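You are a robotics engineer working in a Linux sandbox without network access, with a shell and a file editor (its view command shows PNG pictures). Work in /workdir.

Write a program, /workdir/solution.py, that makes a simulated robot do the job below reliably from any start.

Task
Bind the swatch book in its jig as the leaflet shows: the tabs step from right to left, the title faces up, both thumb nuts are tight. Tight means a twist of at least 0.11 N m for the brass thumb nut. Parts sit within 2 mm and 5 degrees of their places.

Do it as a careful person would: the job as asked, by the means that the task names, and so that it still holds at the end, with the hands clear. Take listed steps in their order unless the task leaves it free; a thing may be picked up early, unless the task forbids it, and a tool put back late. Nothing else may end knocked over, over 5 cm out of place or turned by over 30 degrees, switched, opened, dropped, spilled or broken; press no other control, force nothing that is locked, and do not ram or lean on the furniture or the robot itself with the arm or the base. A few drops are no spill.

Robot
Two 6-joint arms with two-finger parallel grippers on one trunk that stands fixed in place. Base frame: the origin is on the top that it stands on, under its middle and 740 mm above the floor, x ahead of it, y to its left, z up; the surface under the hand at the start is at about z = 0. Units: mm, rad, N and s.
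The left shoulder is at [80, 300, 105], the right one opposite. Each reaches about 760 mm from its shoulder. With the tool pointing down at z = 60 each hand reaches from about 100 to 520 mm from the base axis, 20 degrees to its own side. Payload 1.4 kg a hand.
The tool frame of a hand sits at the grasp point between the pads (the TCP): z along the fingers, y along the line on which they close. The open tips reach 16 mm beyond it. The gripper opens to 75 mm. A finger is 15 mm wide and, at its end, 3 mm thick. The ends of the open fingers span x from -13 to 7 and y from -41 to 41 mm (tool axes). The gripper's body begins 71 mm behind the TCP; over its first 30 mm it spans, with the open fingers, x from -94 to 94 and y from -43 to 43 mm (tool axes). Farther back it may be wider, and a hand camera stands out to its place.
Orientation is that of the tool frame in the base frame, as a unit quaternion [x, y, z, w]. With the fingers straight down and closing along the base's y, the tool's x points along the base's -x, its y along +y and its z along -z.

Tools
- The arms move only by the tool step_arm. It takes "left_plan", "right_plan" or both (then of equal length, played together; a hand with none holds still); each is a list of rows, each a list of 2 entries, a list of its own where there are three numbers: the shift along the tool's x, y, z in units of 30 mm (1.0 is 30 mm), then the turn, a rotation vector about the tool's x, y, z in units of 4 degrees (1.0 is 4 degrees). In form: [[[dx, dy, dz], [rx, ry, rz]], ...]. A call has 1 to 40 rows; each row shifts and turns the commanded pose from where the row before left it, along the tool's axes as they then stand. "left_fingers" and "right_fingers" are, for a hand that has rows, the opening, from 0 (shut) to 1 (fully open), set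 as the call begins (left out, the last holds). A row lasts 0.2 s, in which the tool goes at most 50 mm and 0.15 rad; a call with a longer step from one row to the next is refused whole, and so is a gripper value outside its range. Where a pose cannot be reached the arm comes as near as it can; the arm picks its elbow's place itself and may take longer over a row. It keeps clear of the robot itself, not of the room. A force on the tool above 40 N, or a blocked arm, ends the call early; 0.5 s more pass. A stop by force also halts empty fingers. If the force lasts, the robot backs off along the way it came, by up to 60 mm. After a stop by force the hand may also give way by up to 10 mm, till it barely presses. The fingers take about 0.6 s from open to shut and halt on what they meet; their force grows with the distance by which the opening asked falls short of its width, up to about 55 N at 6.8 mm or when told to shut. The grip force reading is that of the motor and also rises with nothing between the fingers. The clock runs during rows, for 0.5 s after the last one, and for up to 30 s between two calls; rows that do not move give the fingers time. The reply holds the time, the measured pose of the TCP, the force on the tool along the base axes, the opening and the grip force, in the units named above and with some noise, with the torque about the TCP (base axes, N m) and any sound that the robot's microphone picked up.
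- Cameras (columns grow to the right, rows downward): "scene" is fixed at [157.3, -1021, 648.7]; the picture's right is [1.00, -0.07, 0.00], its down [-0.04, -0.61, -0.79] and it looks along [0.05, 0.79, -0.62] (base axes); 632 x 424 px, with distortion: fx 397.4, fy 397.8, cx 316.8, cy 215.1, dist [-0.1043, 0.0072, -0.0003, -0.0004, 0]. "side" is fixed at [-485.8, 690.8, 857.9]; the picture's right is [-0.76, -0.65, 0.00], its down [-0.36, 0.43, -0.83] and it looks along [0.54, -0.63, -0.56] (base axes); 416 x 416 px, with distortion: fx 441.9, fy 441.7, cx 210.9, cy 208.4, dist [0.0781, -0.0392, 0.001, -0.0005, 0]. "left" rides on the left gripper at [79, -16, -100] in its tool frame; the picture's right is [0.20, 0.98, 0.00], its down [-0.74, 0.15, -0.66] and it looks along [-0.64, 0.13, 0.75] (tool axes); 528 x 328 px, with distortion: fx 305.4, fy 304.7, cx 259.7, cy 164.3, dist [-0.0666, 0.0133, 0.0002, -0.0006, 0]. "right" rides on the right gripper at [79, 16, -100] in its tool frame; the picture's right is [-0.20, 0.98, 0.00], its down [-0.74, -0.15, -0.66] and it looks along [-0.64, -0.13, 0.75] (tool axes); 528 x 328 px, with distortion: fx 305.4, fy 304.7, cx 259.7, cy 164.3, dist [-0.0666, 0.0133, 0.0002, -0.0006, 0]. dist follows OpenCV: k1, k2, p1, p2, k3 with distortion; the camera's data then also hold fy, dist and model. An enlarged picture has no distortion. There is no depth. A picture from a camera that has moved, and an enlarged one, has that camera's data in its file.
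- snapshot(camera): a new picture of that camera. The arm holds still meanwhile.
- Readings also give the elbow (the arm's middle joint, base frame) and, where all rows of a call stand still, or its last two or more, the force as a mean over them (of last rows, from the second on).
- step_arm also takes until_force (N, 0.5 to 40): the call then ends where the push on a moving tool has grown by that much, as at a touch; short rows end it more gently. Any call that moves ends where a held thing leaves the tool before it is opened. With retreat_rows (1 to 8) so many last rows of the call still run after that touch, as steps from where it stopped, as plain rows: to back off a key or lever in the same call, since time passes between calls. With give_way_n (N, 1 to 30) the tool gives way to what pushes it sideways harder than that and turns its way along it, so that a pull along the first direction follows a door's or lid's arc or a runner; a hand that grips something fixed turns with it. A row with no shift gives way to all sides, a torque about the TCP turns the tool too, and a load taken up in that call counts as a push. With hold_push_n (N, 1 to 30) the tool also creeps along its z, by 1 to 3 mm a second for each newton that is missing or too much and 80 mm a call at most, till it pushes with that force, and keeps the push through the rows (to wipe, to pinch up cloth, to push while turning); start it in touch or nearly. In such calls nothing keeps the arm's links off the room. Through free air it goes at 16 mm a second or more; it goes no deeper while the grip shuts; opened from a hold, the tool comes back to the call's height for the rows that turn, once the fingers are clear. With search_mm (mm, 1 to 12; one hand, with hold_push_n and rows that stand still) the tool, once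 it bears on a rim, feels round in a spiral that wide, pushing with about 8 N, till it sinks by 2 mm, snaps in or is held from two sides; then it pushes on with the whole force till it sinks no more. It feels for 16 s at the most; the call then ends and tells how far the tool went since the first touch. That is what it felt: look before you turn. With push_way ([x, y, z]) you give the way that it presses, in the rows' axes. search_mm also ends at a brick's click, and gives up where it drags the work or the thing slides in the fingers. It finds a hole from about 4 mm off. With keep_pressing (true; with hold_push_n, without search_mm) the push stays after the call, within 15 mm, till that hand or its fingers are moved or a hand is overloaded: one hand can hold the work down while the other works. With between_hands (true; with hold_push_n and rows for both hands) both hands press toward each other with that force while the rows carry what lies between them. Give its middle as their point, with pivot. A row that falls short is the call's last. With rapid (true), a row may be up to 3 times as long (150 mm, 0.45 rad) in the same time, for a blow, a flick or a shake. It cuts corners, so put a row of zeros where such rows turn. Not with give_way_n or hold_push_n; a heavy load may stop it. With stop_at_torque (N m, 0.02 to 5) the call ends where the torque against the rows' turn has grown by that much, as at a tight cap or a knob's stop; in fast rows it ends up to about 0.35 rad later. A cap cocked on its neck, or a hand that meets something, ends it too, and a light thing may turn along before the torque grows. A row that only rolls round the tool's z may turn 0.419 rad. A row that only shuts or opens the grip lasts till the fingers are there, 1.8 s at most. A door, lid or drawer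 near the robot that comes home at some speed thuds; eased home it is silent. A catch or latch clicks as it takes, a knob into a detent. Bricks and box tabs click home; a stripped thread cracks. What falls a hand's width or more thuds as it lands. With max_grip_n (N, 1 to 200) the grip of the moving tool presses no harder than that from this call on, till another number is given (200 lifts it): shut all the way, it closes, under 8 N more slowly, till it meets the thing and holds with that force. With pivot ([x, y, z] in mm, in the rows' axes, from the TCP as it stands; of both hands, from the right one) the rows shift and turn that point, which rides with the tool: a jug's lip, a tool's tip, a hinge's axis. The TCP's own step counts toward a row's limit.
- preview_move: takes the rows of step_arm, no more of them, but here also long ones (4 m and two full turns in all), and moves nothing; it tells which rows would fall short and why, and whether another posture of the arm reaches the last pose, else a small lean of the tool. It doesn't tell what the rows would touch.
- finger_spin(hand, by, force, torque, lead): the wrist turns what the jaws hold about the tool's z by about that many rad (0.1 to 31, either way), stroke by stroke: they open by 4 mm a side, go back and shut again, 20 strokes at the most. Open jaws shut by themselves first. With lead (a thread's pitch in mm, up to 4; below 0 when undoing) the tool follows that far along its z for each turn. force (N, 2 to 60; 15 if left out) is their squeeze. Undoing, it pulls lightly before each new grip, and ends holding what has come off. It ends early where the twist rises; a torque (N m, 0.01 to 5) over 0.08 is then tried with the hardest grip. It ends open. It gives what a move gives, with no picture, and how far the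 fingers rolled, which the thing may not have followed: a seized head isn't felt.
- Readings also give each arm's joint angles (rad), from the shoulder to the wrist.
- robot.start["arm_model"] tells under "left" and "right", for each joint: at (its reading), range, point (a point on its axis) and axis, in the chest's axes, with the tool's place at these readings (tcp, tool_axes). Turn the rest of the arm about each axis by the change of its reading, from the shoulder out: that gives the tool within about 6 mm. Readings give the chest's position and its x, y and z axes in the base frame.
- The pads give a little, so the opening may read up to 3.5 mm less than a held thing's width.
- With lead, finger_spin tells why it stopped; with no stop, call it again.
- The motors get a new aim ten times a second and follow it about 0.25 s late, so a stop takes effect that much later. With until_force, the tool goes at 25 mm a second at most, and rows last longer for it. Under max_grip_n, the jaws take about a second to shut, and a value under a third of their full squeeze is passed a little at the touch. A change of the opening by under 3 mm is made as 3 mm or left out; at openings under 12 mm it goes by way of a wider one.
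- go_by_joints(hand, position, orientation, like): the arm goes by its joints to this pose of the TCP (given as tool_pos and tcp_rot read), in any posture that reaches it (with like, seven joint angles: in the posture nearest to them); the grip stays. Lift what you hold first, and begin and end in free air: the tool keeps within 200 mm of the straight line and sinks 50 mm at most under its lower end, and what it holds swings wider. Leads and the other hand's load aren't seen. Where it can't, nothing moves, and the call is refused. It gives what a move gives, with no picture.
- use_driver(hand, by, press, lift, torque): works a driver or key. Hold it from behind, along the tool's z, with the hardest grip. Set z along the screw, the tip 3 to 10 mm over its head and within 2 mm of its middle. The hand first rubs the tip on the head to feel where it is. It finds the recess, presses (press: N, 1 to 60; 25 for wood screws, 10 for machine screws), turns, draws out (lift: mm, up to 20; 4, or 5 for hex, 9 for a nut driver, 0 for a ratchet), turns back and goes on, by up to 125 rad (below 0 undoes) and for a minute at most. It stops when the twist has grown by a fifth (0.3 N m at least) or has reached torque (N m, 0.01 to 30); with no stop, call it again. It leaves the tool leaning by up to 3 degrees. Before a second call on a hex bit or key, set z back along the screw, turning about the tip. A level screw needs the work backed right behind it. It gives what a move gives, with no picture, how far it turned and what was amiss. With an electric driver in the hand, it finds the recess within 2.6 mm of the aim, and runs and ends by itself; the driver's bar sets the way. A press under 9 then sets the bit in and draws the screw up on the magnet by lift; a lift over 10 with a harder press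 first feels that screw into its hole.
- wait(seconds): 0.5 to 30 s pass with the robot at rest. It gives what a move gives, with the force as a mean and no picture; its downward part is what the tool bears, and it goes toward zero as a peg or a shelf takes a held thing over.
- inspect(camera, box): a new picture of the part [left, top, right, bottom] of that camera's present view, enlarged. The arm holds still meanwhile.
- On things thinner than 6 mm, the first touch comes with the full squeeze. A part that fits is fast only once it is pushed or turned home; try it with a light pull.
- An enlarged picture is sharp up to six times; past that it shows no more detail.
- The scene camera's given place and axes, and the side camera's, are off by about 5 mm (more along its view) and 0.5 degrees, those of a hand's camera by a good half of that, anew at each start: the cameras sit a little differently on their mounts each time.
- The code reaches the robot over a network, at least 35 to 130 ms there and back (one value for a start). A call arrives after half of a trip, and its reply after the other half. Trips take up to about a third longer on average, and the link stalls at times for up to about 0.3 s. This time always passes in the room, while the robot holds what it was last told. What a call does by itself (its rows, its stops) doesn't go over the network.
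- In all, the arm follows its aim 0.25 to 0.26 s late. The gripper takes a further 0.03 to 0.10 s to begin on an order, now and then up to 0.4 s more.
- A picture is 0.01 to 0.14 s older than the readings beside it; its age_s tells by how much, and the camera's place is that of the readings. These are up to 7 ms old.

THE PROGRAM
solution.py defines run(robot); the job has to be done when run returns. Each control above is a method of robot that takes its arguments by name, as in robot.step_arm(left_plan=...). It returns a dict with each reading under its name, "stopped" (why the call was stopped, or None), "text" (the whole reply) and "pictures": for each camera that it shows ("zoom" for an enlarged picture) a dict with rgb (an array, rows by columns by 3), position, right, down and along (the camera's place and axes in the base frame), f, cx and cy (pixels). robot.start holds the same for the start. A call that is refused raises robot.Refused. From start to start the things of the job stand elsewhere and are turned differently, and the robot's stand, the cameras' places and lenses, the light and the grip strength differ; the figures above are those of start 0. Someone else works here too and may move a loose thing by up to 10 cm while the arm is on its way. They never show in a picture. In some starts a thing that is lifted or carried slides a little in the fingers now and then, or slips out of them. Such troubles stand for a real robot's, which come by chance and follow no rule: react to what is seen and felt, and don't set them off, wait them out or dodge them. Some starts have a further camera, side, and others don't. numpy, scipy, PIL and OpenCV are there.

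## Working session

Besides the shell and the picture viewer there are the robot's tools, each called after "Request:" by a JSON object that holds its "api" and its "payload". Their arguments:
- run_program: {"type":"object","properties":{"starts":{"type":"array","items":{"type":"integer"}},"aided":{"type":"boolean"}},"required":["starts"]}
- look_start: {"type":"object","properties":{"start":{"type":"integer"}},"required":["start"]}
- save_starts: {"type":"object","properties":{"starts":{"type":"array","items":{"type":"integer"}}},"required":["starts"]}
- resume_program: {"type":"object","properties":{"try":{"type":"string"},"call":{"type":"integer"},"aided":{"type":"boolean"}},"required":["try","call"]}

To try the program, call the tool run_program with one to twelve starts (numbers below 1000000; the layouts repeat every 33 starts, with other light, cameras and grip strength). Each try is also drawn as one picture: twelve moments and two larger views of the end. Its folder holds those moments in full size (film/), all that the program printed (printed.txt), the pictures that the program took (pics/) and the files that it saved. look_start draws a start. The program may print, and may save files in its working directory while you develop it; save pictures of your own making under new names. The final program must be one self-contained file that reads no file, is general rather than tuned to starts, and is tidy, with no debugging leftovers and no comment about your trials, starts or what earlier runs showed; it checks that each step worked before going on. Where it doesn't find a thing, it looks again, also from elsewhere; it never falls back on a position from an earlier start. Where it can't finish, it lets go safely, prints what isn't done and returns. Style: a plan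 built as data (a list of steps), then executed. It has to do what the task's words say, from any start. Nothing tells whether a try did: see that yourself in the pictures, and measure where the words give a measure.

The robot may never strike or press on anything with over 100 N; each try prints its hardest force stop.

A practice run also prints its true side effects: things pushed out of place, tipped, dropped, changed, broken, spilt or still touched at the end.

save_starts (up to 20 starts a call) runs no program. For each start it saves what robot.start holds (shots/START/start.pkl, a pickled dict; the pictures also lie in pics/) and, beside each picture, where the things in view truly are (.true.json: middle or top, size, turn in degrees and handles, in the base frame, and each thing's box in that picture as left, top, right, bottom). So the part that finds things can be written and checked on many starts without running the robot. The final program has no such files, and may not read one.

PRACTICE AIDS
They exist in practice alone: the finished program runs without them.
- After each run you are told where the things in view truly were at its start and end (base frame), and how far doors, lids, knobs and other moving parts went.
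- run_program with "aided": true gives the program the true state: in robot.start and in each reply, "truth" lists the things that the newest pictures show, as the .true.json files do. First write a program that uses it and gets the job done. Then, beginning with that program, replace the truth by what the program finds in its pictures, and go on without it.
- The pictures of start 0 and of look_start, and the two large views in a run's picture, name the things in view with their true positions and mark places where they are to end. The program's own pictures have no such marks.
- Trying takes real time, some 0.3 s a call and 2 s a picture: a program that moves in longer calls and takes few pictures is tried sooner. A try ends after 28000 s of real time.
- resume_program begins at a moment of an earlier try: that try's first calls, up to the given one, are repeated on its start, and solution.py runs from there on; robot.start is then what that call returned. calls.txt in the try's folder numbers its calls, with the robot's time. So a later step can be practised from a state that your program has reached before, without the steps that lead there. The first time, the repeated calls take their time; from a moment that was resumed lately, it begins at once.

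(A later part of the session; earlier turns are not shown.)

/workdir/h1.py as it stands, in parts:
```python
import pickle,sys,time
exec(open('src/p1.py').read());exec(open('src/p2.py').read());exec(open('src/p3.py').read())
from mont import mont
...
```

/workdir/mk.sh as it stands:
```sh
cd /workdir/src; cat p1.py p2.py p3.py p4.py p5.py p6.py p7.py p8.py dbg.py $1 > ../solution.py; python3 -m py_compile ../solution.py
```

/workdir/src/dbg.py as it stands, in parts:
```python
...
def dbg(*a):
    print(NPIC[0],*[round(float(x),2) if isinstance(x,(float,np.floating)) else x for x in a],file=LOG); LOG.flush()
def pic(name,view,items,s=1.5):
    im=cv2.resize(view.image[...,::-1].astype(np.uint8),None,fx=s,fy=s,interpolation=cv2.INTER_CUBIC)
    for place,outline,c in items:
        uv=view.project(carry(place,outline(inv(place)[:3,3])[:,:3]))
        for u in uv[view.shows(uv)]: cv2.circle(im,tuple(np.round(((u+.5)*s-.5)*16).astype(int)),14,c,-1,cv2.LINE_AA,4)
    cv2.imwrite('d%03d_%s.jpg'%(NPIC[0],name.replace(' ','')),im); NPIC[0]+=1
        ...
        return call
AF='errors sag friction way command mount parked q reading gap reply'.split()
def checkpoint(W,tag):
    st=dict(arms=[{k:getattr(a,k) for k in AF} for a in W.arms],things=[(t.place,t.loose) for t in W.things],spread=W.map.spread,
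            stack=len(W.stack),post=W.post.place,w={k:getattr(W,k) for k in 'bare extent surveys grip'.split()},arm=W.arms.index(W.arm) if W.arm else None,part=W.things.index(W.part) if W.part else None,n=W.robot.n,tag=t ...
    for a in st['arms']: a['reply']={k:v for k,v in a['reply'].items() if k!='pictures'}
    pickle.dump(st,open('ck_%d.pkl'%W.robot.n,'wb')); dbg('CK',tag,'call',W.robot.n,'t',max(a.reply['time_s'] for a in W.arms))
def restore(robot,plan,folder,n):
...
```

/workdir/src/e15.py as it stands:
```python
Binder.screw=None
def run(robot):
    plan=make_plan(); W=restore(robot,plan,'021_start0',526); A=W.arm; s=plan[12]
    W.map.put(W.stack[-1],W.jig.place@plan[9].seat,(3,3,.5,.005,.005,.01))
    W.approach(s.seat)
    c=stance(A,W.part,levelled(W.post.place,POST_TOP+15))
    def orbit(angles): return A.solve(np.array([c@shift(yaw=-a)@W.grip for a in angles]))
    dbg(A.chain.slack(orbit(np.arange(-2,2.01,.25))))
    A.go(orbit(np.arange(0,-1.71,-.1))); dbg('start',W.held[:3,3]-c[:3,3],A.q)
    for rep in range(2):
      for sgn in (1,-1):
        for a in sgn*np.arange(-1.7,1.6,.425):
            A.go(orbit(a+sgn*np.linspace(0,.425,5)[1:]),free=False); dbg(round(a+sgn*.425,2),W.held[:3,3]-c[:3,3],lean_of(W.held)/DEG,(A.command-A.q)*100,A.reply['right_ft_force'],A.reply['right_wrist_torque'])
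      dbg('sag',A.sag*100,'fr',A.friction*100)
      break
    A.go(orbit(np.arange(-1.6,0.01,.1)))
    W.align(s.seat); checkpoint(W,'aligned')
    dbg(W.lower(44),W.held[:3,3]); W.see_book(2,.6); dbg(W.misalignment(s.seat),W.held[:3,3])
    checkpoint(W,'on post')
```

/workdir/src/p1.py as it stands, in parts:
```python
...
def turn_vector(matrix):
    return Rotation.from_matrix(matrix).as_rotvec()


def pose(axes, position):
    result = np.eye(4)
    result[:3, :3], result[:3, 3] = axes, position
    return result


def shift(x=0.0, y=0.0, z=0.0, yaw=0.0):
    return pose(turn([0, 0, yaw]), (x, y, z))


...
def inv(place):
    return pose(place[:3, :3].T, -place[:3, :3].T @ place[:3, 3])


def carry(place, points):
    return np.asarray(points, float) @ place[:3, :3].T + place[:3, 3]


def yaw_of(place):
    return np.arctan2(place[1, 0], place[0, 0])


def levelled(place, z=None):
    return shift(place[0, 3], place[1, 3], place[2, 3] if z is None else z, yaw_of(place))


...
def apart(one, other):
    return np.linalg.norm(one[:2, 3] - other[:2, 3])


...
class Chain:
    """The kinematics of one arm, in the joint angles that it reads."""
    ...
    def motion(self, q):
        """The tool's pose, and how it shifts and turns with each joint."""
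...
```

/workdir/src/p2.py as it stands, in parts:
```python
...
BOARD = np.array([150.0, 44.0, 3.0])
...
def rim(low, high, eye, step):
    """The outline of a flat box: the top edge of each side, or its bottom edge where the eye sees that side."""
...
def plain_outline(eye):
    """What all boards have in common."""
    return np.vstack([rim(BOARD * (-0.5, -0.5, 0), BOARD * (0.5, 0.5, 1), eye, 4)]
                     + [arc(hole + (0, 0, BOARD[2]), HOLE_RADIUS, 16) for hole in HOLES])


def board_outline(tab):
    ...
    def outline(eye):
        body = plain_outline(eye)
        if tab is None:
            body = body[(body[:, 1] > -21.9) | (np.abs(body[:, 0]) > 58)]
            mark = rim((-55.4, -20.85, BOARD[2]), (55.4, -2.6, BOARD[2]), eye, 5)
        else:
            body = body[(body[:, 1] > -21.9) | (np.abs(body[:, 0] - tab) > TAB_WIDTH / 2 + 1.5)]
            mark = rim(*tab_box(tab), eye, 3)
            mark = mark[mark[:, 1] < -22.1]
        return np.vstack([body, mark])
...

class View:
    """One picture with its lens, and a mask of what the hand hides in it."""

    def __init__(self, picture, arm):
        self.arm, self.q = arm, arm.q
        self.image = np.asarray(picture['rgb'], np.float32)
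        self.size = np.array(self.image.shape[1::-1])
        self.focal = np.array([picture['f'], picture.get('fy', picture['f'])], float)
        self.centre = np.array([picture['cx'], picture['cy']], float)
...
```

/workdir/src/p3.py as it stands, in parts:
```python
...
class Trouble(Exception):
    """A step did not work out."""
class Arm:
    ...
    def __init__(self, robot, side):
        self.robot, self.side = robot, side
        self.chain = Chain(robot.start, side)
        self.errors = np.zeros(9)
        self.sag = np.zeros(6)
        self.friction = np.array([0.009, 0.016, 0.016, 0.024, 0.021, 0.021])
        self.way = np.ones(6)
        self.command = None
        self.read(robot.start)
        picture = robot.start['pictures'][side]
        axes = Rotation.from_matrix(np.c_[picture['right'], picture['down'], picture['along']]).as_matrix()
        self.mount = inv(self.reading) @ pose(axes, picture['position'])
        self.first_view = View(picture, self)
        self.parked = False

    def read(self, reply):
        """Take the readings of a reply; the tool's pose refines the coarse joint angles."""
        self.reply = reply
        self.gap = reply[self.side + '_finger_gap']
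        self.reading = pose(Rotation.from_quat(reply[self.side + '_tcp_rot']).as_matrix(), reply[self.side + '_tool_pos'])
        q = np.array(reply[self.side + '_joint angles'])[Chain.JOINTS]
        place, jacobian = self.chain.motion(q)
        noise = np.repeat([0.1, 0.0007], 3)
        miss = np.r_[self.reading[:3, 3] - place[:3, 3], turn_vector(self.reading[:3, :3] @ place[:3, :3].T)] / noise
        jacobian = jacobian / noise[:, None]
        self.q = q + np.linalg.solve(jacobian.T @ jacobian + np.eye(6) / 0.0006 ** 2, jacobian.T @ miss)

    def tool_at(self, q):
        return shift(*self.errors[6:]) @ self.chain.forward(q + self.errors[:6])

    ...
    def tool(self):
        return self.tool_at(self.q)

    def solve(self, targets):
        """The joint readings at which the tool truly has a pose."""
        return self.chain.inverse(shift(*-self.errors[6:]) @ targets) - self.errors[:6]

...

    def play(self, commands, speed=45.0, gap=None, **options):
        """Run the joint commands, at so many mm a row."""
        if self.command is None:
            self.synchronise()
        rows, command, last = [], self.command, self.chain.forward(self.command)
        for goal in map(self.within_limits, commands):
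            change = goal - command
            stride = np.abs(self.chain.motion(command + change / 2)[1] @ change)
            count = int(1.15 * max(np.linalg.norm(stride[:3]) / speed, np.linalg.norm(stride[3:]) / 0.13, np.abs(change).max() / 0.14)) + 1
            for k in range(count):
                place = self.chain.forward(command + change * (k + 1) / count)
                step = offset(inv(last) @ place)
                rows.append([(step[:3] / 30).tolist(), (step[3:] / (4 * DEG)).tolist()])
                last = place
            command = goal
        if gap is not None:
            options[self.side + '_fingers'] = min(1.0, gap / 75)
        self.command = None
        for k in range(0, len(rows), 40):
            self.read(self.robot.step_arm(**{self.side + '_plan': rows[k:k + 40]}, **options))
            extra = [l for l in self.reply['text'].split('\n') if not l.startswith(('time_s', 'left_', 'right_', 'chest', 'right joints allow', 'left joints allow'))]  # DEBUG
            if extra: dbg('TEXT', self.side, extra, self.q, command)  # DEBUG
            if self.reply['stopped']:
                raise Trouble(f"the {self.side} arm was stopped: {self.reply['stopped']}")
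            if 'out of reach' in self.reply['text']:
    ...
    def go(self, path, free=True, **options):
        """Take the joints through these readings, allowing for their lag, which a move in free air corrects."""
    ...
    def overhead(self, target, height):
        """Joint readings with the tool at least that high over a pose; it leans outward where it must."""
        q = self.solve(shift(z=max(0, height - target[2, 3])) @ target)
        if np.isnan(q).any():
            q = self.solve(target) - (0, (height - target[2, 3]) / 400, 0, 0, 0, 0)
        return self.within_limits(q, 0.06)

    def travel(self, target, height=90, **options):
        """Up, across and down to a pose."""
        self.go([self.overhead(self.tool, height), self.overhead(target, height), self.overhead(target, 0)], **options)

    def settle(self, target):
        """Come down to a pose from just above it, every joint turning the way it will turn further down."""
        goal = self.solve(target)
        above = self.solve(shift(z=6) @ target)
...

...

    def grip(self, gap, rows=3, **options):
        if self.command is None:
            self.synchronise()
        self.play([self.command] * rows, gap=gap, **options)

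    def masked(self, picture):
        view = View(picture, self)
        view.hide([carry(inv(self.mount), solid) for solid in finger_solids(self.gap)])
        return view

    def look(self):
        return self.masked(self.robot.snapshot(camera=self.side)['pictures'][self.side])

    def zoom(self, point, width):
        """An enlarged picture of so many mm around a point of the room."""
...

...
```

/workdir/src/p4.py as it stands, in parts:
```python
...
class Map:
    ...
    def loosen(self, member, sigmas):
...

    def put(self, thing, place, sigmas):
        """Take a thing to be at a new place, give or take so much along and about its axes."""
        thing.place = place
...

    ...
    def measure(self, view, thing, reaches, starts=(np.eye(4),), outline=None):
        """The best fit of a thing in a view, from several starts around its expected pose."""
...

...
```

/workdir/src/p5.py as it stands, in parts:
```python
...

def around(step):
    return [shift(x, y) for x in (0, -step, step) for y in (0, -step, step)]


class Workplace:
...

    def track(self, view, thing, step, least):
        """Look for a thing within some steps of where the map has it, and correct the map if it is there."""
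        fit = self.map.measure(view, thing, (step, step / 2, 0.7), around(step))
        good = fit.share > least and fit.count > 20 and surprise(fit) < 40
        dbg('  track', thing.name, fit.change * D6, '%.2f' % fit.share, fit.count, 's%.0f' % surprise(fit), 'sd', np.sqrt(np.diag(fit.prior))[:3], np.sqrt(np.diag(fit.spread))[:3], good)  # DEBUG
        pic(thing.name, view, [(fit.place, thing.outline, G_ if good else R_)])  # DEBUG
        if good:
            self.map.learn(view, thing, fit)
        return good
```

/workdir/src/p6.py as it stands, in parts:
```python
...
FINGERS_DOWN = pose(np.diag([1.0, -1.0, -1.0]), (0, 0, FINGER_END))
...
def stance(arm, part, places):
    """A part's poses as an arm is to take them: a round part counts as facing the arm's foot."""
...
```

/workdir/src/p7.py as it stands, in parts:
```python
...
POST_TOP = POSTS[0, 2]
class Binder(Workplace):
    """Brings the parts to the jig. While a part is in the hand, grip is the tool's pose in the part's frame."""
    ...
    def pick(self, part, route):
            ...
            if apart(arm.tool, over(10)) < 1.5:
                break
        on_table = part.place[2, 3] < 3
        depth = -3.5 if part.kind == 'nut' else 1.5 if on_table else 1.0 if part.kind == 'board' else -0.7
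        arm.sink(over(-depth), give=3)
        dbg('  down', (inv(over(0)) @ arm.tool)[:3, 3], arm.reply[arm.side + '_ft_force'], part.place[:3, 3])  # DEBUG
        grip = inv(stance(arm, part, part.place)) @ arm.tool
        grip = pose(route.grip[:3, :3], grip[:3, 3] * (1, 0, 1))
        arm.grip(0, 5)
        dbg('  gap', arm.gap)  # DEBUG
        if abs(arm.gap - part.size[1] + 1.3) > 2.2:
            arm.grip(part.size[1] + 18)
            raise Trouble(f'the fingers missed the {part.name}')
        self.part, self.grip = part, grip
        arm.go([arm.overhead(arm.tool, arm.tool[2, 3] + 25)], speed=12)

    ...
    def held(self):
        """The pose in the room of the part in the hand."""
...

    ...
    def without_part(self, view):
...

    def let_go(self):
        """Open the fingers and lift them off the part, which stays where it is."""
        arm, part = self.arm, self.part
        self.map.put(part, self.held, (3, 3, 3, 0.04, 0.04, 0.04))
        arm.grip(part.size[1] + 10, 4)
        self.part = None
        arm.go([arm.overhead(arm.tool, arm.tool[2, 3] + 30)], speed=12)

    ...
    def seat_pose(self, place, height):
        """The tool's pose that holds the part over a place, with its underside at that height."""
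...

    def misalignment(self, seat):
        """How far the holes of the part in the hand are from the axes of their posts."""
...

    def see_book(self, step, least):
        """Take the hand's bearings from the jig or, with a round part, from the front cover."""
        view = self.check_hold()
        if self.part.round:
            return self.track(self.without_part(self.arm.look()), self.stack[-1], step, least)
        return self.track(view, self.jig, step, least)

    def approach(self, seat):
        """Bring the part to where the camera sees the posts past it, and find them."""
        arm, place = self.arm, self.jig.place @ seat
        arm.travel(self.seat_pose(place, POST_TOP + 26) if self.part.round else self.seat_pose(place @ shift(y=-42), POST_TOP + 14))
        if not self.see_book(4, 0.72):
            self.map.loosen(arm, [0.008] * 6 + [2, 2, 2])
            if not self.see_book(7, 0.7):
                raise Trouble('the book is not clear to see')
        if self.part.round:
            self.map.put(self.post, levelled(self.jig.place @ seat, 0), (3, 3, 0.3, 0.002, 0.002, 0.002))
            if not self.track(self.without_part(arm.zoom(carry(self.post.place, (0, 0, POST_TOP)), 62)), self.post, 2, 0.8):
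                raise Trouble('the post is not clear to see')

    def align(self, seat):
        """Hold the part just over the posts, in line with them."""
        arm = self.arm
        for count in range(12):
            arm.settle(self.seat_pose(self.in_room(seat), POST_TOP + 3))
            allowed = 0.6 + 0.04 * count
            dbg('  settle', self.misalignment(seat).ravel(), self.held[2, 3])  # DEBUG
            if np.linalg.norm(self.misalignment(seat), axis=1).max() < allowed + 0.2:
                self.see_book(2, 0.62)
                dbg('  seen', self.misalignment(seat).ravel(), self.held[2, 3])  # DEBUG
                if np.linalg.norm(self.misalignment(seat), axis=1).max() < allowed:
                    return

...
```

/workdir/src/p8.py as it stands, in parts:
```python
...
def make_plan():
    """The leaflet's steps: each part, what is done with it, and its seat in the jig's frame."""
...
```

View /workdir/m.png

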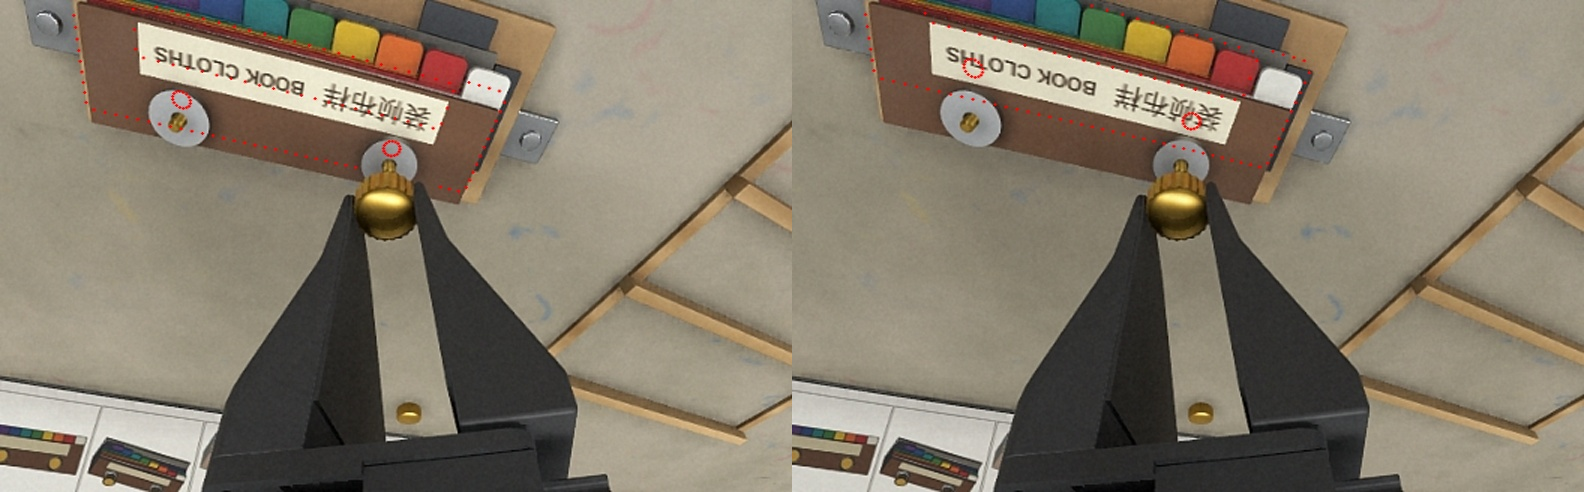

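```bash
cd /workdir; python3 - <<'E'
p=open('src/p2.py').read()
p=p.replace("""        body = plain_outline(eye)
        if tab is None:
            body = body[(body[:, 1] > -21.9) | (np.abs(body[:, 0]) > 58)]
""","""        if tab is None:
            body = rim(BOARD * (-0.5, -0.5, 0), BOARD * (0.5, 0.5, 1), eye, 4)
            body = body[(body[:, 1] > -21.9) | (np.abs(body[:, 0]) > 58)]
""").replace("""        else:
            body = body[(body[:, 1] > -21.9) | (np.abs(body[:, 0] - tab)""","""        else:
            body = plain_outline(eye)
            body = body[(body[:, 1] > -21.9) | (np.abs(body[:, 0] - tab)""").replace("(55.4, -2.6, BOARD[2]), eye, 5)","(55.4, -2.6, BOARD[2]), eye, 3)")
open('src/p2.py','w').write(p)
p=open('src/p5.py').read()
p=p.replace('''def around(step):
    return [shift(x, y) for x in (0, -step, step) for y in (0, -step, step)]
''','''def around(step, count=1):
    grid = step * np.arange(-count, count + 1)
    return [shift(x, y) for x in grid for y in grid]
''')
p=p.replace('''    def track(self, view, thing, step, least):
        """Look for a thing within some steps of where the map has it, and correct the map if it is there."""
        fit = self.map.measure(view, thing, (step, step / 2, 0.7), around(step))
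''','''    def track(self, view, thing, step, least, count=1):
        """Look for a thing within some steps of where the map has it, and correct the map if it is there."""
        fit = self.map.measure(view, thing, (step, max(step / 2, 1), 0.8), around(step, count))
''')
open('src/p5.py','w').write(p)
p=open('src/p7.py').read()
p=p.replace("def see_book(self, step, least):","def see_book(self, step, least, count=1):").replace("self.stack[-1], step, least)","self.stack[-1], step, least, count)").replace("self.jig, step, least)","self.jig, step, least, count)")
p=p.replace("""        if not self.see_book(4, 0.72):
            self.map.loosen(arm, [0.008] * 6 + [2, 2, 2])
            if not self.see_book(7, 0.7):""","""        if not self.see_book(4, 0.75, 2):
            self.map.loosen(arm, [0.008] * 6 + [3, 3, 3])
            if not self.see_book(4, 0.65, 4):""")
open('src/p7.py','w').write(p)
E
sh mk.sh e15.py
```

```text
(no output)
```

Request:
{"api": "resume_program", "payload": {"try": "021_start0", "call": 526}}

```text
start 0: the program crashed; ended at 938 s after 6 calls; force stops 0; side effects: swatch nut1 is still touched; picture: runs/023_start0/film.png
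truly, at the start (base frame, mm): black swatch board middle [169.0, -523.0, 14.0], turned -177.0 degrees; purple swatch board middle [241.0, 141.0, 14.0], turned 169.0 degrees; blue swatch board middle [349.0, -447.0, 14.0], turned 2.0 degrees; teal swatch board middle [415.0, 94.0, 14.0], turned -10.0 degrees; green swatch board middle [169.0, -437.0, 14.0], turned -179.0 degrees; yellow swatch board middle [257.0, 226.0, 14.0], turned 171.0 degrees; orange swatch board middle [350.0, -533.0, 14.0], turned -1.0 degrees; red swatch board middle [221.0, 45.0, 14.0], turned -13.0 degrees; white swatch board middle [171.0, -621.0, 14.0], turned 0.0 degrees; brown front cover middle [433.0, 184.0, 14.0], turned -13.0 degrees; silver washer middle [350.0, 25.0, 14.0], turned -101.0 degrees; silver washer middle [301.0, -613.0, 14.0], turned -89.0 degrees; brass thumb nut middle [517.0, -100.0, 6.0], turned -174.0 degrees; brass thumb nut middle [510.0, -355.0, 6.0], turned -109.0 degrees; back cover middle [264.0, -220.0, 30.0], turned -90.0 degrees; slatted rest middle [328.0, 118.0, 6.0], turned -101.0 degrees
truly, at the end (base frame, mm): black swatch board middle [264.0, -219.0, 12.0], turned -90.0 degrees; purple swatch board middle [264.0, -219.0, 15.0], turned -91.0 degrees; blue swatch board middle [264.0, -220.0, 18.0], turned -90.0 degrees; teal swatch board middle [263.0, -220.0, 21.0], turned -90.0 degrees; green swatch board middle [264.0, -219.0, 24.0], turned -90.0 degrees; yellow swatch board middle [263.0, -219.0, 27.0], turned -90.0 degrees; orange swatch board middle [263.0, -220.0, 30.0], turned -90.0 degrees; red swatch board middle [263.0, -220.0, 33.0], turned -90.0 degrees; white swatch board middle [264.0, -219.0, 36.0], turned -90.0 degrees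; brown front cover middle [270.0, -220.0, 39.0], turned -90.0 degrees; silver washer middle [280.0, -261.0, 42.0], turned -136.0 degrees; silver washer middle [279.0, -180.0, 42.0], turned -8.0 degrees; brass thumb nut middle [517.0, -100.0, 6.0], turned -174.0 degrees; brass thumb nut middle [269.0, -183.0, 88.0], turned -78.0 degrees; back cover middle [264.0, -220.0, 30.0], turned -90.0 degrees; green furniture middle [220.0, 675.0, 6.0], turned -2.0 degrees
Traceback (most recent call last):
  File "solution.py", line 1228, in run
    W.approach(s.seat)
    ~~~~~~~~~~^^^^^^^^
  File "solution.py", line 1100, in approach
    raise Trouble('the post is not clear to see')
<run_path>.Trouble: the post is not clear to see
```

```bash
cd /workdir; cat runs/023_start0/log.txt | cut -c1-250; tail -2 runs/023_start0/calls.txt
```

```text
0   hold [ 0.01  0.16 -0.27 -0.06  0.16 -0.  ] 0.98 43 18.4
1   track front cover [-3.82 10.85 -1.39  1.95  0.52  0.54] 0.58 82 s14 sd [4.45 4.66 1.42] [0.15 0.1  0.21] False
2   hold [-0.03  0.04 -0.04 -0.08  0.08  0.  ] 1.00 44 18.4
3   track front cover [-3.93 13.81 -2.95  0.94  0.68 -0.14] 0.95 135 s6 sd [6.11 6.5  4.03] [0.13 0.09 0.18] True
4   track post [-0.35 -0.65  0.   -0.01  0.01  0.01] 1.00 14 s0 sd [3.98 4.01 0.76] [0.6  1.92 0.76] False
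531 937.8 s snapshot
532 938.2 s inspect
```

```bash
cd /workdir; python3 - <<'E'
p=open('src/p7.py').read()
old=p[p.index("    def approach(self"):p.index("    def align(self")]
new='''    def approach(self, seat):
        """Bring the part to where the camera sees the posts past it, and find them."""
        def lookout():
            place = self.jig.place @ seat
            return self.seat_pose(place, POST_TOP + 28) if self.part.round else self.seat_pose(place @ shift(y=-42), POST_TOP + 14)

        arm = self.arm
        arm.travel(lookout())
        if not self.see_book(4, 0.75, 2):
            self.map.loosen(arm, [0.008] * 6 + [3, 3, 3])
            if not self.see_book(4, 0.65, 4):
                raise Trouble('the book is not clear to see')
        if self.part.round:
            if apart(arm.tool, lookout()) > 3:
                arm.settle(lookout())
                self.see_book(2, 0.65)
            self.map.put(self.post, levelled(self.jig.place @ seat, 0), (3, 3, 0.3, 0.002, 0.002, 0.002))
            if not self.track(self.without_part(arm.zoom(carry(self.post.place, (0, 0, POST_TOP)), 62)), self.post, 2, 0.8):
                raise Trouble('the post is not clear to see')

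'''
p=p.replace(old,new)
open('src/p7.py','w').write(p)
E
sed -i 's/(3,3,.5,.005,.005,.01))/(1,1,.5,.005,.005,.01))/' src/e15.py; sh mk.sh e15.py
```

```text
(no output)
```

Request:
{"api": "resume_program", "payload": {"try": "021_start0", "call": 526}}

```text
start 0: the program ran to its end; ended at 986 s after 41 calls; force stops 0; side effects: swatch nut1 is still touched; picture: runs/024_start0/film.png
truly, at the start (base frame, mm): black swatch board middle [169.0, -523.0, 14.0], turned -177.0 degrees; purple swatch board middle [241.0, 141.0, 14.0], turned 169.0 degrees; blue swatch board middle [349.0, -447.0, 14.0], turned 2.0 degrees; teal swatch board middle [415.0, 94.0, 14.0], turned -10.0 degrees; green swatch board middle [169.0, -437.0, 14.0], turned -179.0 degrees; yellow swatch board middle [257.0, 226.0, 14.0], turned 171.0 degrees; orange swatch board middle [350.0, -533.0, 14.0], turned -1.0 degrees; red swatch board middle [221.0, 45.0, 14.0], turned -13.0 degrees; white swatch board middle [171.0, -621.0, 14.0], turned 0.0 degrees; brown front cover middle [433.0, 184.0, 14.0], turned -13.0 degrees; silver washer middle [350.0, 25.0, 14.0], turned -101.0 degrees; silver washer middle [301.0, -613.0, 14.0], turned -89.0 degrees; brass thumb nut middle [517.0, -100.0, 6.0], turned -174.0 degrees; brass thumb nut middle [510.0, -355.0, 6.0], turned -109.0 degrees; back cover middle [264.0, -220.0, 30.0], turned -90.0 degrees; slatted rest middle [328.0, 118.0, 6.0], turned -101.0 degrees
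truly, at the end (base frame, mm): black swatch board middle [263.0, -220.0, 12.0], turned -90.0 degrees; purple swatch board middle [263.0, -219.0, 15.0], turned -90.0 degrees; blue swatch board middle [263.0, -219.0, 18.0], turned -90.0 degrees; teal swatch board middle [263.0, -219.0, 21.0], turned -90.0 degrees; green swatch board middle [264.0, -219.0, 24.0], turned -90.0 degrees; yellow swatch board middle [263.0, -219.0, 27.0], turned -90.0 degrees; orange swatch board middle [263.0, -220.0, 30.0], turned -90.0 degrees; red swatch board middle [263.0, -220.0, 33.0], turned -90.0 degrees; white swatch board middle [264.0, -220.0, 36.0], turned -89.0 degrees; brown front cover middle [269.0, -219.0, 39.0], turned -90.0 degrees; silver washer middle [280.0, -260.0, 42.0], turned -100.0 degrees; silver washer middle [280.0, -180.0, 42.0], turned -9.0 degrees; brass thumb nut middle [517.0, -100.0, 6.0], turned -174.0 degrees; brass thumb nut middle [280.0, -180.0, 55.0], turned -77.0 degrees; back cover middle [264.0, -220.0, 30.0], turned -90.0 degrees; green furniture middle [220.0, 675.0, 6.0], turned -2.0 degrees
```

```bash
cd /workdir; cat runs/024_start0/log.txt | cut -c1-250; tail -2 runs/024_start0/calls.txt
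```

```text
0   hold [-0.    0.19 -0.31 -0.18 -0.61  0.  ] 0.93 41 18.4
1   track front cover [-3.59  5.32 -1.25  0.62  0.8  -0.15] 0.59 81 s5 sd [3.43 3.71 1.42] [0.15 0.1  0.19] False
2   hold [-0.09  0.02 -0.1  -0.09  0.18  0.  ] 0.86 38 18.4
3   track front cover [-3.54 11.68 -1.3  -0.03  0.73 -0.19] 0.96 135 s7 sd [5.41 5.86 4.03] [0.14 0.1  0.19] True
4   hold [ 0.03 -0.    0.03 -0.09 -0.08 -0.  ] 1.00 44 18.4
5   track front cover [-1.17  0.66 -0.63 -0.1   0.08  0.35] 0.97 127 s17 sd [0.49 0.54 0.43] [0.12 0.09 0.17] True
6   track post [-1.63 -0.06  0.05  0.01  0.    0.01] 1.00 32 s0 sd [3.19 3.22 0.73] [0.27 0.47 0.7 ] True
7 [0.2  0.32 0.32 0.32 0.32 0.32 0.32 0.32 0.31 0.31 0.31 0.31 0.31 0.31 0.31 0.31 0.22]
7 start [4.68 1.07 1.08] [ 0.62 -0.03  2.01  1.2   1.53 -1.54]
7 -1.27 [-3.88 -1.   -0.73] 0.98 [-0.86  1.56 -2.27  2.05 -1.18  2.66] [-4.3, -1.9, -2.4] [0.02, -0.11, 0.08]
7 -0.85 [ 2.02 -1.22 -0.83] 0.24 [-0.68  1.38 -2.22 -1.94  1.7   3.73] [-5.1, -1.9, -1.8] [0.02, 0.13, 0.09]
7 -0.42 [-1.1  -4.01 -0.4 ] 0.6 [-0.59  1.64 -2.51  2.65  1.46  3.44] [-5.5, -1.7, -1.9] [0.11, -0.05, 0.07]
7 0.0 [ 0.72  2.38 -0.37] 0.85 [-1.13  1.53 -2.06 -1.68 -1.07  3.32] [-5.5, -2.3, -1.5] [-0.06, 0.09, 0.06]
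7 0.43 [ 0.54 -4.02 -0.78] 0.71 [-0.13 -3.62  2.25  2.34  1.74  4.14] [5.5, 3.0, 0.7] [0.08, -0.08, 0.06]
7 0.85 [ 1.85 -1.9  -0.28] 0.44 [-0.71 -2.69  1.71 -1.94  1.52  3.78] [5.5, 2.9, 1.1] [0.02, 0.12, 0.06]
7 1.28 [-2.21 -0.65  1.1 ] 0.57 [-0.64 -2.55  1.82  2.41 -1.45  3.75] [3.6, 2.4, 1.7] [-0.05, -0.1, 0.08]
7 1.7 [ 1.39 -1.46  0.54] 0.62 [-0.86 -2.46  1.81 -2.04  1.31  3.71] [4.5, 3.4, 1.5] [0.01, 0.07, 0.08]
7 1.27 [-4.43  0.87  0.05] 1.03 [ 0.97  1.23 -1.96  1.76 -1.55 -3.74] [-4.8, -2.9, -1.8] [-0.07, -0.12, -0.1]
7 0.85 [ 0.3  -0.47 -0.37] 0.33 [ 1.2   1.68 -2.27 -2.12  1.52 -3.63] [-4.1, -1.9, -1.5] [0.04, 0.1, -0.07]
7 0.42 [-3.67  0.3   0.14] 0.71 [ 1.19  1.62 -2.29  2.39 -1.48 -3.31] [-3.9, -3.2, -2.3] [0.0, -0.14, -0.04]
7 -0.0 [ 1.68 -0.19 -0.18] 0.5 [ 1.16  1.33 -1.82 -2.03  1.3  -3.31] [-5.7, -2.8, -1.3] [0.0, 0.08, -0.08]
7 -0.43 [-3.66  0.09 -1.09] 1.04 [ 1.38 -3.04  1.51  2.3  -1.16 -3.46] [5.2, 1.5, 0.0] [-0.01, -0.13, -0.06]
7 -0.85 [0.85 0.43 0.03] 0.43 [ 0.88 -2.75  1.73 -2.17  1.32 -3.65] [6.3, 2.2, 2.1] [-0.06, 0.13, -0.04]
7 -1.28 [-3.43  1.02 -0.37] 0.8 [ 0.91 -2.88  1.84  2.25 -1.31 -3.61] [4.9, 3.0, -0.1] [-0.01, -0.1, -0.08]
7 -1.7 [ 1.45  0.05 -0.04] 0.43 [ 1.22 -2.68  1.59 -1.86  1.52 -3.56] [4.6, 2.8, 1.5] [0.01, 0.12, -0.07]
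7 sag [ 0.1  -0.69 -0.05  0.3  -0.16 -0.71] fr [1.15 2.03 1.78 2.86 2.14 2.34]
7   settle [0.35 0.09] 54.33
7   hold [-0.03 -0.02 -0.03 -0.03  0.66 -0.  ] 1.00 44 18.4
8   track front cover [-1.53  0.57 -1.14  0.38 -0.02  0.16] 0.93 126 s15 sd [0.67 0.76 0.55] [0.11 0.08 0.13] True
9   seen [-0.02 -1.04] 55.23
9   settle [-0.06  0.8 ] 54.88
9   hold [-0.05  0.01 -0.01 -0.06  0.73  0.  ] 1.00 44 18.4
10   track front cover [-0.06  0.09 -0.68  0.22 -0.02  0.08] 0.96 127 s6 sd [0.43 0.48 0.38] [0.1  0.07 0.13] True
11   seen [0.01 0.76] 55.28
11   settle [0.21 0.39] 54.14
11   hold [ 0.04 -0.04  0.05  0.02 -0.15 -0.  ] 1.00 43 18.4
12   track front cover [ 0.14 -0.33 -0.25  0.06 -0.04  0.01] 0.98 130 s2 sd [0.36 0.41 0.31] [0.09 0.07 0.12] True
13   seen [0.32 0.46] 54.31
13 CK aligned call 562 t 982.7
13      sink 4.31 [0.71 0.07 5.41] 1.11 [1.2, -0.9, 4.4]
13      sink 2.16 [ 1.39 -0.72  4.84] 3.78 [1.1, 0.6, 5.7]
13      sink 1.94 [0.62 0.61 4.69] 6.54 [2.9, 0.2, 9.2]
13 False [ 280.81 -177.56   48.69]
13   hold [ 0.02 -0.01 -0.04  0.02 -0.32 -0.  ] 0.98 42 18.4
14   track front cover [-2.39 -0.64 -0.76 -0.    0.22  0.23] 0.98 130 s50 sd [0.41 0.46 0.35] [0.09 0.07 0.11] False
15 [[0.96 1.12]] [ 280.79 -177.56   48.66]
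15 CK on post call 567 t 986.2
566 986.3 s inspect
567 986.4 s snapshot
```

```bash
cd /workdir; cat > src/e16.py <<'E'
Binder.screw=None
def run(robot):
    plan=make_plan(); W=restore(robot,plan,'024_start0',567); A=W.arm; s=plan[12]; robot=W.robot
    for k in range(3):
        r=robot.finger_spin(hand=A.side,by=[6,25,25][k],force=20,torque=0.15,lead=0.8); A.read(r); dbg(r['stopped'],r['time_s'],r['text'].split('left_tool')[0],r['fingers rolled'],r['strokes'],W.held[:3,3],A.gap,A.q)
        pic('s',A.zoom(W.held[:3,3],80),[])
        if r['stopped']: break
    A.command=None; A.grip(40); A.go([A.overhead(A.tool,110)],speed=12)
    T=A.tool
    for k,sp in enumerate((45,12,6,6)):
        if sp>6: A.go([A.solve(shift(x=30*(-1)**k)@A.tool)],speed=sp)
        else: A.settle(T)
        p=[A.tool[:3,3]]
        for j in range(3): A.read(robot.snapshot(camera='right') if j==0 else robot.wait(seconds=.5) if k%2 else robot.step_arm(right_plan=[[[0,0,0],[0,0,0]]])); p.append(A.tool[:3,3])
        dbg(sp,np.diff(p,axis=0).ravel())
E
sh mk.sh e16.py
```

```text
(no output)
```

Request:
{"api": "resume_program", "payload": {"try": "024_start0", "call": 567}}

```text
start 0: the program crashed; ended at 1027 s after 7 calls; force stops 0; side effects: none; picture: runs/025_start0/film.png
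truly, at the start (base frame, mm): black swatch board middle [169.0, -523.0, 14.0], turned -177.0 degrees; purple swatch board middle [241.0, 141.0, 14.0], turned 169.0 degrees; blue swatch board middle [349.0, -447.0, 14.0], turned 2.0 degrees; teal swatch board middle [415.0, 94.0, 14.0], turned -10.0 degrees; green swatch board middle [169.0, -437.0, 14.0], turned -179.0 degrees; yellow swatch board middle [257.0, 226.0, 14.0], turned 171.0 degrees; orange swatch board middle [350.0, -533.0, 14.0], turned -1.0 degrees; red swatch board middle [221.0, 45.0, 14.0], turned -13.0 degrees; white swatch board middle [171.0, -621.0, 14.0], turned 0.0 degrees; brown front cover middle [433.0, 184.0, 14.0], turned -13.0 degrees; silver washer middle [350.0, 25.0, 14.0], turned -101.0 degrees; silver washer middle [301.0, -613.0, 14.0], turned -89.0 degrees; brass thumb nut middle [517.0, -100.0, 6.0], turned -174.0 degrees; brass thumb nut middle [510.0, -355.0, 6.0], turned -109.0 degrees; back cover middle [264.0, -220.0, 30.0], turned -90.0 degrees; slatted rest middle [328.0, 118.0, 6.0], turned -101.0 degrees
truly, at the end (base frame, mm): black swatch board middle [264.0, -220.0, 12.0], turned -90.0 degrees; purple swatch board middle [264.0, -219.0, 15.0], turned -90.0 degrees; blue swatch board middle [265.0, -219.0, 18.0], turned -90.0 degrees; teal swatch board middle [264.0, -219.0, 21.0], turned -90.0 degrees; green swatch board middle [264.0, -219.0, 24.0], turned -90.0 degrees; yellow swatch board middle [264.0, -219.0, 27.0], turned -90.0 degrees; orange swatch board middle [264.0, -220.0, 30.0], turned -90.0 degrees; red swatch board middle [264.0, -220.0, 33.0], turned -90.0 degrees; white swatch board middle [264.0, -220.0, 36.0], turned -90.0 degrees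; brown front cover middle [270.0, -219.0, 39.0], turned -90.0 degrees; silver washer middle [280.0, -260.0, 42.0], turned -101.0 degrees; silver washer middle [280.0, -180.0, 42.0], turned -10.0 degrees; brass thumb nut middle [517.0, -100.0, 6.0], turned -174.0 degrees; brass thumb nut middle [280.0, -180.0, 55.0], turned -175.0 degrees; back cover middle [264.0, -220.0, 30.0], turned -90.0 degrees; green furniture middle [220.0, 675.0, 6.0], turned -2.0 degrees
Traceback (most recent call last):
  File "solution.py", line 1244, in run
    for j in range(3): A.read(robot.snapshot(camera='right') if j==0 else robot.wait(seconds=.5) if k%2 else robot.step_arm(right_plan=[[[0,0,0],[0,0,0]]])); p.append(A.tool[:3,3])
                       ~~~~~~^^^^^^^^^^^^^^^^^^^^^^^^^^^^^^^^^^^^^^^^^^^^^^^^^^^^^^^^^^^^^^^^^^^^^^^^^^^^^^^^^^^^^^^^^^^^^^^^^^^^^^^^^^^^^^^^^^^^^^^^^^^^^^^
  File "solution.py", line 421, in read
    self.gap = reply[self.side + '_finger_gap']
               ~~~~~^^^^^^^^^^^^^^^^^^^^^^^^^^^
KeyError: 'right_finger_gap'
```

```bash
cd /workdir; cat runs/025_start0/log.txt | cut -c1-250; tail -2 runs/025_start0/calls.txt
```

```text
0 the arm has no room for the strokes 1021.3 time_s: 1021.3
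 1.8 5 [ 278.77 -183.76   38.84] 21.2 [ 0.3  -0.02  2.12  1.17  1.53  2.04]
573 1026.6 s step_arm
574 1026.7 s snapshot
```

```bash
cd /workdir; python3 - <<'E'
p=open('src/p3.py').read()
old=p[p.index("        self.read(robot.start)\n"):p.index("    def tool_at(self")]
new='''        self.read(robot.start)
        self.first_view = View(robot.start['pictures'][side], self)
        self.mount = self.given_mount = inv(self.tool) @ camera_of(robot.start['pictures'][side])
        self.parked = False

    def read(self, reply):
        self.reply = reply
        self.gap = reply[self.side + '_finger_gap']
        self.q = np.array(reply[self.side + '_joint angles'])[Chain.JOINTS]
        self.refine(pose(Rotation.from_quat(reply[self.side + '_tcp_rot']).as_matrix(), reply[self.side + '_tool_pos']), 0.0006)

    def refine(self, reading, doubt):
        """Correct the joint angles, which are good to so many rad, by a reading of the tool's pose."""
        place, jacobian = self.chain.motion(self.q)
        noise = np.repeat([0.1, 0.0007], 3)
        miss = np.r_[reading[:3, 3] - place[:3, 3], turn_vector(reading[:3, :3] @ place[:3, :3].T)] / noise
        jacobian = jacobian / noise[:, None]
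        self.q = self.q + np.linalg.solve(jacobian.T @ jacobian + np.eye(6) / doubt ** 2, jacobian.T @ miss)

'''
p=p.replace(old,new)
p=p.replace("""    def masked(self, picture):
        view = View(picture, self)
""","""    def masked(self, picture):
        was = self.tool  # DEBUG
        self.refine(camera_of(picture) @ inv(self.given_mount), 0.003)
        if np.linalg.norm(self.tool[:3, 3] - was[:3, 3]) > 0.4: dbg('       crept', self.tool[:3, 3] - was[:3, 3])  # DEBUG
        view = View(picture, self)
""")
open('src/p3.py','w').write(p)
p=open('src/p2.py').read()
p=p.replace('''class View:''','''def camera_of(picture):
    return pose(Rotation.from_matrix(np.c_[picture['right'], picture['down'], picture['along']]).as_matrix(), picture['position'])


class View:''')
open('src/p2.py','w').write(p)
E
sed -i "s/ q reading gap/ q gap/" src/dbg.py
cat > src/e16.py <<'E'
Binder.screw=None
def run(robot):
    plan=make_plan(); W=restore(robot,plan,'024_start0',562); A=W.arm; s=plan[12]; robot=W.robot
    A.go([A.overhead(A.tool,110)],speed=12)
    T=A.tool
    for k,sp in enumerate((45,45,12,12,6,6,6,6)):
        if sp>6: A.go([A.solve(shift(x=30*(-1)**k,z=20*(-1)**k)@A.tool)],speed=sp)
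        else: A.settle(T)
        p=[A.tool[:3,3]]; lag=(A.command-A.q)*100
        for j in range(3):
            if j==0: A.look()
            else: A.read(robot.wait(seconds=.5) if k%2 else robot.step_arm(right_plan=[[[0,0,0],[0,0,0]]]))
            p.append(A.tool[:3,3])
        dbg(sp,np.diff(p,axis=0).ravel(),lag,(A.command-A.q)*100)
E
sh mk.sh e16.py
```

```text
(no output)
```

Request:
{"api": "resume_program", "payload": {"try": "024_start0", "call": 562}}

```text
start 0: the program ran to its end; ended at 1019 s after 33 calls; force stops 0; side effects: swatch nut1 is still touched; picture: runs/026_start0/film.png
truly, at the start (base frame, mm): black swatch board middle [169.0, -523.0, 14.0], turned -177.0 degrees; purple swatch board middle [241.0, 141.0, 14.0], turned 169.0 degrees; blue swatch board middle [349.0, -447.0, 14.0], turned 2.0 degrees; teal swatch board middle [415.0, 94.0, 14.0], turned -10.0 degrees; green swatch board middle [169.0, -437.0, 14.0], turned -179.0 degrees; yellow swatch board middle [257.0, 226.0, 14.0], turned 171.0 degrees; orange swatch board middle [350.0, -533.0, 14.0], turned -1.0 degrees; red swatch board middle [221.0, 45.0, 14.0], turned -13.0 degrees; white swatch board middle [171.0, -621.0, 14.0], turned 0.0 degrees; brown front cover middle [433.0, 184.0, 14.0], turned -13.0 degrees; silver washer middle [350.0, 25.0, 14.0], turned -101.0 degrees; silver washer middle [301.0, -613.0, 14.0], turned -89.0 degrees; brass thumb nut middle [517.0, -100.0, 6.0], turned -174.0 degrees; brass thumb nut middle [510.0, -355.0, 6.0], turned -109.0 degrees; back cover middle [264.0, -220.0, 30.0], turned -90.0 degrees; slatted rest middle [328.0, 118.0, 6.0], turned -101.0 degrees
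truly, at the end (base frame, mm): black swatch board middle [264.0, -219.0, 12.0], turned -90.0 degrees; purple swatch board middle [264.0, -219.0, 15.0], turned -91.0 degrees; blue swatch board middle [264.0, -220.0, 18.0], turned -90.0 degrees; teal swatch board middle [263.0, -220.0, 21.0], turned -90.0 degrees; green swatch board middle [264.0, -219.0, 24.0], turned -90.0 degrees; yellow swatch board middle [263.0, -219.0, 27.0], turned -90.0 degrees; orange swatch board middle [263.0, -220.0, 30.0], turned -90.0 degrees; red swatch board middle [263.0, -220.0, 33.0], turned -90.0 degrees; white swatch board middle [264.0, -219.0, 36.0], turned -90.0 degrees; brown front cover middle [270.0, -220.0, 39.0], turned -90.0 degrees; silver washer middle [280.0, -261.0, 42.0], turned -136.0 degrees; silver washer middle [279.0, -180.0, 42.0], turned -8.0 degrees; brass thumb nut middle [517.0, -100.0, 6.0], turned -174.0 degrees; brass thumb nut middle [278.0, -180.0, 94.0], turned -77.0 degrees; back cover middle [264.0, -220.0, 30.0], turned -90.0 degrees; green furniture middle [220.0, 675.0, 6.0], turned -2.0 degrees
```

```bash
cd /workdir; cat runs/026_start0/log.txt | cut -c1-250
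```

```text
0        crept [-1.29 -0.79  0.77]
0 45 [-1.29 -0.79  0.77 -1.09 -0.87  0.97  0.    0.    0.  ] [-0.58  2.1  -3.01  4.54  1.37 -2.29] [-0.52  1.98 -2.42  2.75  1.36 -1.58]
0        crept [ 1.2   0.73 -0.34]
0 45 [ 1.2   0.73 -0.34  1.76  1.2  -1.32  0.    0.    0.  ] [ 1.19 -2.58  1.7  -3.82  1.67  2.63] [ 0.99 -2.38  1.15 -1.76  1.24  1.47]
0        crept [-1.05 -0.71  0.5 ]
0 12 [-1.05 -0.71  0.5  -0.83 -0.31 -0.15  0.    0.    0.  ] [-0.08  2.29 -3.52  4.25  1.5  -1.8 ] [-0.1   2.25 -3.51  3.34  1.49 -1.45]
0        crept [ 0.91 -0.02 -0.44]
0 12 [ 0.91 -0.02 -0.44  0.72  0.68 -0.26  0.    0.    0.  ] [ 1.07 -3.37  1.73 -2.97  1.63  2.2 ] [ 1.08 -3.19  1.43 -1.92  1.44  1.84]
0 6 [ 0.28 -0.09 -0.07  0.05 -0.03  0.04  0.    0.    0.  ] [ 0.99  0.91  2.11 -2.43  1.55  1.68] [ 0.98  0.94  2.09 -2.32  1.34  1.56]
0 6 [ 0.32  0.01  0.13 -0.06 -0.07 -0.17  0.    0.    0.  ] [ 1.    1.11  1.61 -2.11  1.73  1.57] [ 1.03  1.13  1.58 -2.    1.65  1.45]
0 6 [ 0.33  0.18 -0.03 -0.18 -0.18 -0.05  0.    0.    0.  ] [ 1.05  1.8   1.08 -1.66  2.09  1.9 ] [ 0.9   1.8   1.06 -1.58  1.77  1.72]
0        crept [ 0.29 -0.15 -0.24]
0 6 [ 0.29 -0.15 -0.24  0.4  -0.24 -0.28  0.    0.    0.  ] [ 1.19  1.77  1.18 -1.7   1.95  2.01] [ 1.07  1.75  1.01 -1.35  1.32  1.82]
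```

```bash
cd /workdir; python3 - <<'E'
p=open('src/p3.py').read()
p=p.replace('''    def play(self, commands, speed=45.0, gap=None, **options):
        """Run the joint commands, at so many mm a row."""''','''    def play(self, commands, speed=45.0, gap=None, **options):
        """Run the joint commands, at so many mm a row, and let the arm come to rest."""''')
p=p.replace("""            command = goal
        if gap""","""            command = goal
        rows += [[[0, 0, 0], [0, 0, 0]]] * 4
        if gap""")
old=p[p.index("    def grip(self"):p.index("    def masked(")]
p=p.replace(old,'''    def grip(self, gap, force=200):
        self.play([], gap=gap, max_grip_n=force)

''')
p=p.replace("np.array([0.009, 0.016, 0.016, 0.024, 0.021, 0.021])","np.array([0.009, 0.018, 0.017, 0.02, 0.015, 0.017])")
open('src/p3.py','w').write(p)
p=open('src/p7.py').read()
p=p.replace("arm.grip(0, 5)","arm.grip(0)").replace("arm.grip(part.size[1] + 10, 4)","arm.grip(part.size[1] + 10)")
open('src/p7.py','w').write(p)
E
cat > src/e17.py <<'E'
Binder.screw=None
def run(robot):
    plan=make_plan(); W=restore(robot,plan,'024_start0',567); A=W.arm; s=plan[12]; robot=W.robot; nut=s.part
    A.friction=np.array([0.009, 0.018, 0.017, 0.02, 0.015, 0.017])
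    def rep(tag): dbg(tag,A.reply['time_s'],(A.tool@inv(grip))[:3,3]-nut.place[:3,3],'q6 %.3f'%A.q[5],None if A.command is None else (A.command-A.q)*100,A.reply['right_ft_force'],A.reply['right_wrist_torque'],A.gap,A.reply['right_grasp_force'])
    W.map.put(nut,levelled(W.post.place,W.held[2,3]),(.5,.5,1,.01,.01,.01)); nut.loose=False
    grip=W.grip
    def orbit(a,b,rise=0):
        c=stance(A,nut,levelled(nut.place))
        return A.solve(np.array([c@shift(z=rise,yaw=-t)@grip for t in np.linspace(a,b,int(abs(b-a)/.1)+2)[1:]]))
    A.go(orbit(0,1.7,-1.5),free=False); rep('first')
    W.see_book(2,.6); dbg(W.misalignment(s.seat),W.held[2,3])
    grip=shift(z=4.5)@FINGERS_DOWN; W.part=None
    for k in range(16):
        A.grip(44); rep(' open')
        a=-yaw_of(inv(stance(A,nut,levelled(nut.place)))@A.tool@inv(grip))
        A.go(np.vstack([orbit(a,-1.85,2),orbit(-1.85,-1.55)])); rep(' back')
        W.map.loosen(nut,(.3,.3,.5,.001,.001,.001))
        W.track(A.zoom(nut.place[:3,3],62),nut,2,.7); dbg('   nut z',nut.place[2,3])
        for j in range(3):
            e=(A.tool@inv(grip))[:3,3]-nut.place[:3,3]
            if np.linalg.norm(e)<1.5: break
            A.go(np.vstack([orbit(-1.55,-1.85),orbit(-1.85,-1.55)])); rep(' again')
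        A.grip(0,20); rep(' shut')
        checkpoint(W,'stroke %d'%k)
        try: A.go(orbit(-1.55,1.75,-1.5),free=False,stop_at_torque=0.1); rep('stroke %d'%k)
        except Trouble as t:
            rep(str(t)); break
    checkpoint(W,'stopped')
    A.grip(44); A.go([A.solve(shift(z=30)@A.tool)],speed=12)
E
sh mk.sh e17.py
```

```text
(no output)
```

Request:
{"api": "resume_program", "payload": {"try": "024_start0", "call": 567}}

```text
start 0: the program ran to its end; ended at 1398 s after 106 calls; force stops 0; side effects: none; picture: runs/027_start0/film.png
truly, at the start (base frame, mm): black swatch board middle [169.0, -523.0, 14.0], turned -177.0 degrees; purple swatch board middle [241.0, 141.0, 14.0], turned 169.0 degrees; blue swatch board middle [349.0, -447.0, 14.0], turned 2.0 degrees; teal swatch board middle [415.0, 94.0, 14.0], turned -10.0 degrees; green swatch board middle [169.0, -437.0, 14.0], turned -179.0 degrees; yellow swatch board middle [257.0, 226.0, 14.0], turned 171.0 degrees; orange swatch board middle [350.0, -533.0, 14.0], turned -1.0 degrees; red swatch board middle [221.0, 45.0, 14.0], turned -13.0 degrees; white swatch board middle [171.0, -621.0, 14.0], turned 0.0 degrees; brown front cover middle [433.0, 184.0, 14.0], turned -13.0 degrees; silver washer middle [350.0, 25.0, 14.0], turned -101.0 degrees; silver washer middle [301.0, -613.0, 14.0], turned -89.0 degrees; brass thumb nut middle [517.0, -100.0, 6.0], turned -174.0 degrees; brass thumb nut middle [510.0, -355.0, 6.0], turned -109.0 degrees; back cover middle [264.0, -220.0, 30.0], turned -90.0 degrees; slatted rest middle [328.0, 118.0, 6.0], turned -101.0 degrees
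truly, at the end (base frame, mm): black swatch board middle [264.0, -219.0, 12.0], turned -90.0 degrees; purple swatch board middle [263.0, -219.0, 15.0], turned -90.0 degrees; blue swatch board middle [264.0, -219.0, 18.0], turned -90.0 degrees; teal swatch board middle [263.0, -219.0, 21.0], turned -90.0 degrees; green swatch board middle [264.0, -219.0, 24.0], turned -90.0 degrees; yellow swatch board middle [264.0, -219.0, 27.0], turned -90.0 degrees; orange swatch board middle [264.0, -219.0, 30.0], turned -90.0 degrees; red swatch board middle [264.0, -219.0, 33.0], turned -90.0 degrees; white swatch board middle [264.0, -219.0, 36.0], turned -90.0 degrees; brown front cover middle [269.0, -219.0, 39.0], turned -90.0 degrees; silver washer middle [280.0, -259.0, 43.0], turned -99.0 degrees; silver washer middle [280.0, -180.0, 43.0], turned -9.0 degrees; brass thumb nut middle [517.0, -100.0, 6.0], turned -174.0 degrees; brass thumb nut middle [279.0, -180.0, 51.0], turned -71.0 degrees; back cover middle [263.0, -220.0, 29.0], turned -90.0 degrees; green furniture middle [220.0, 675.0, 6.0], turned -2.0 degrees
```

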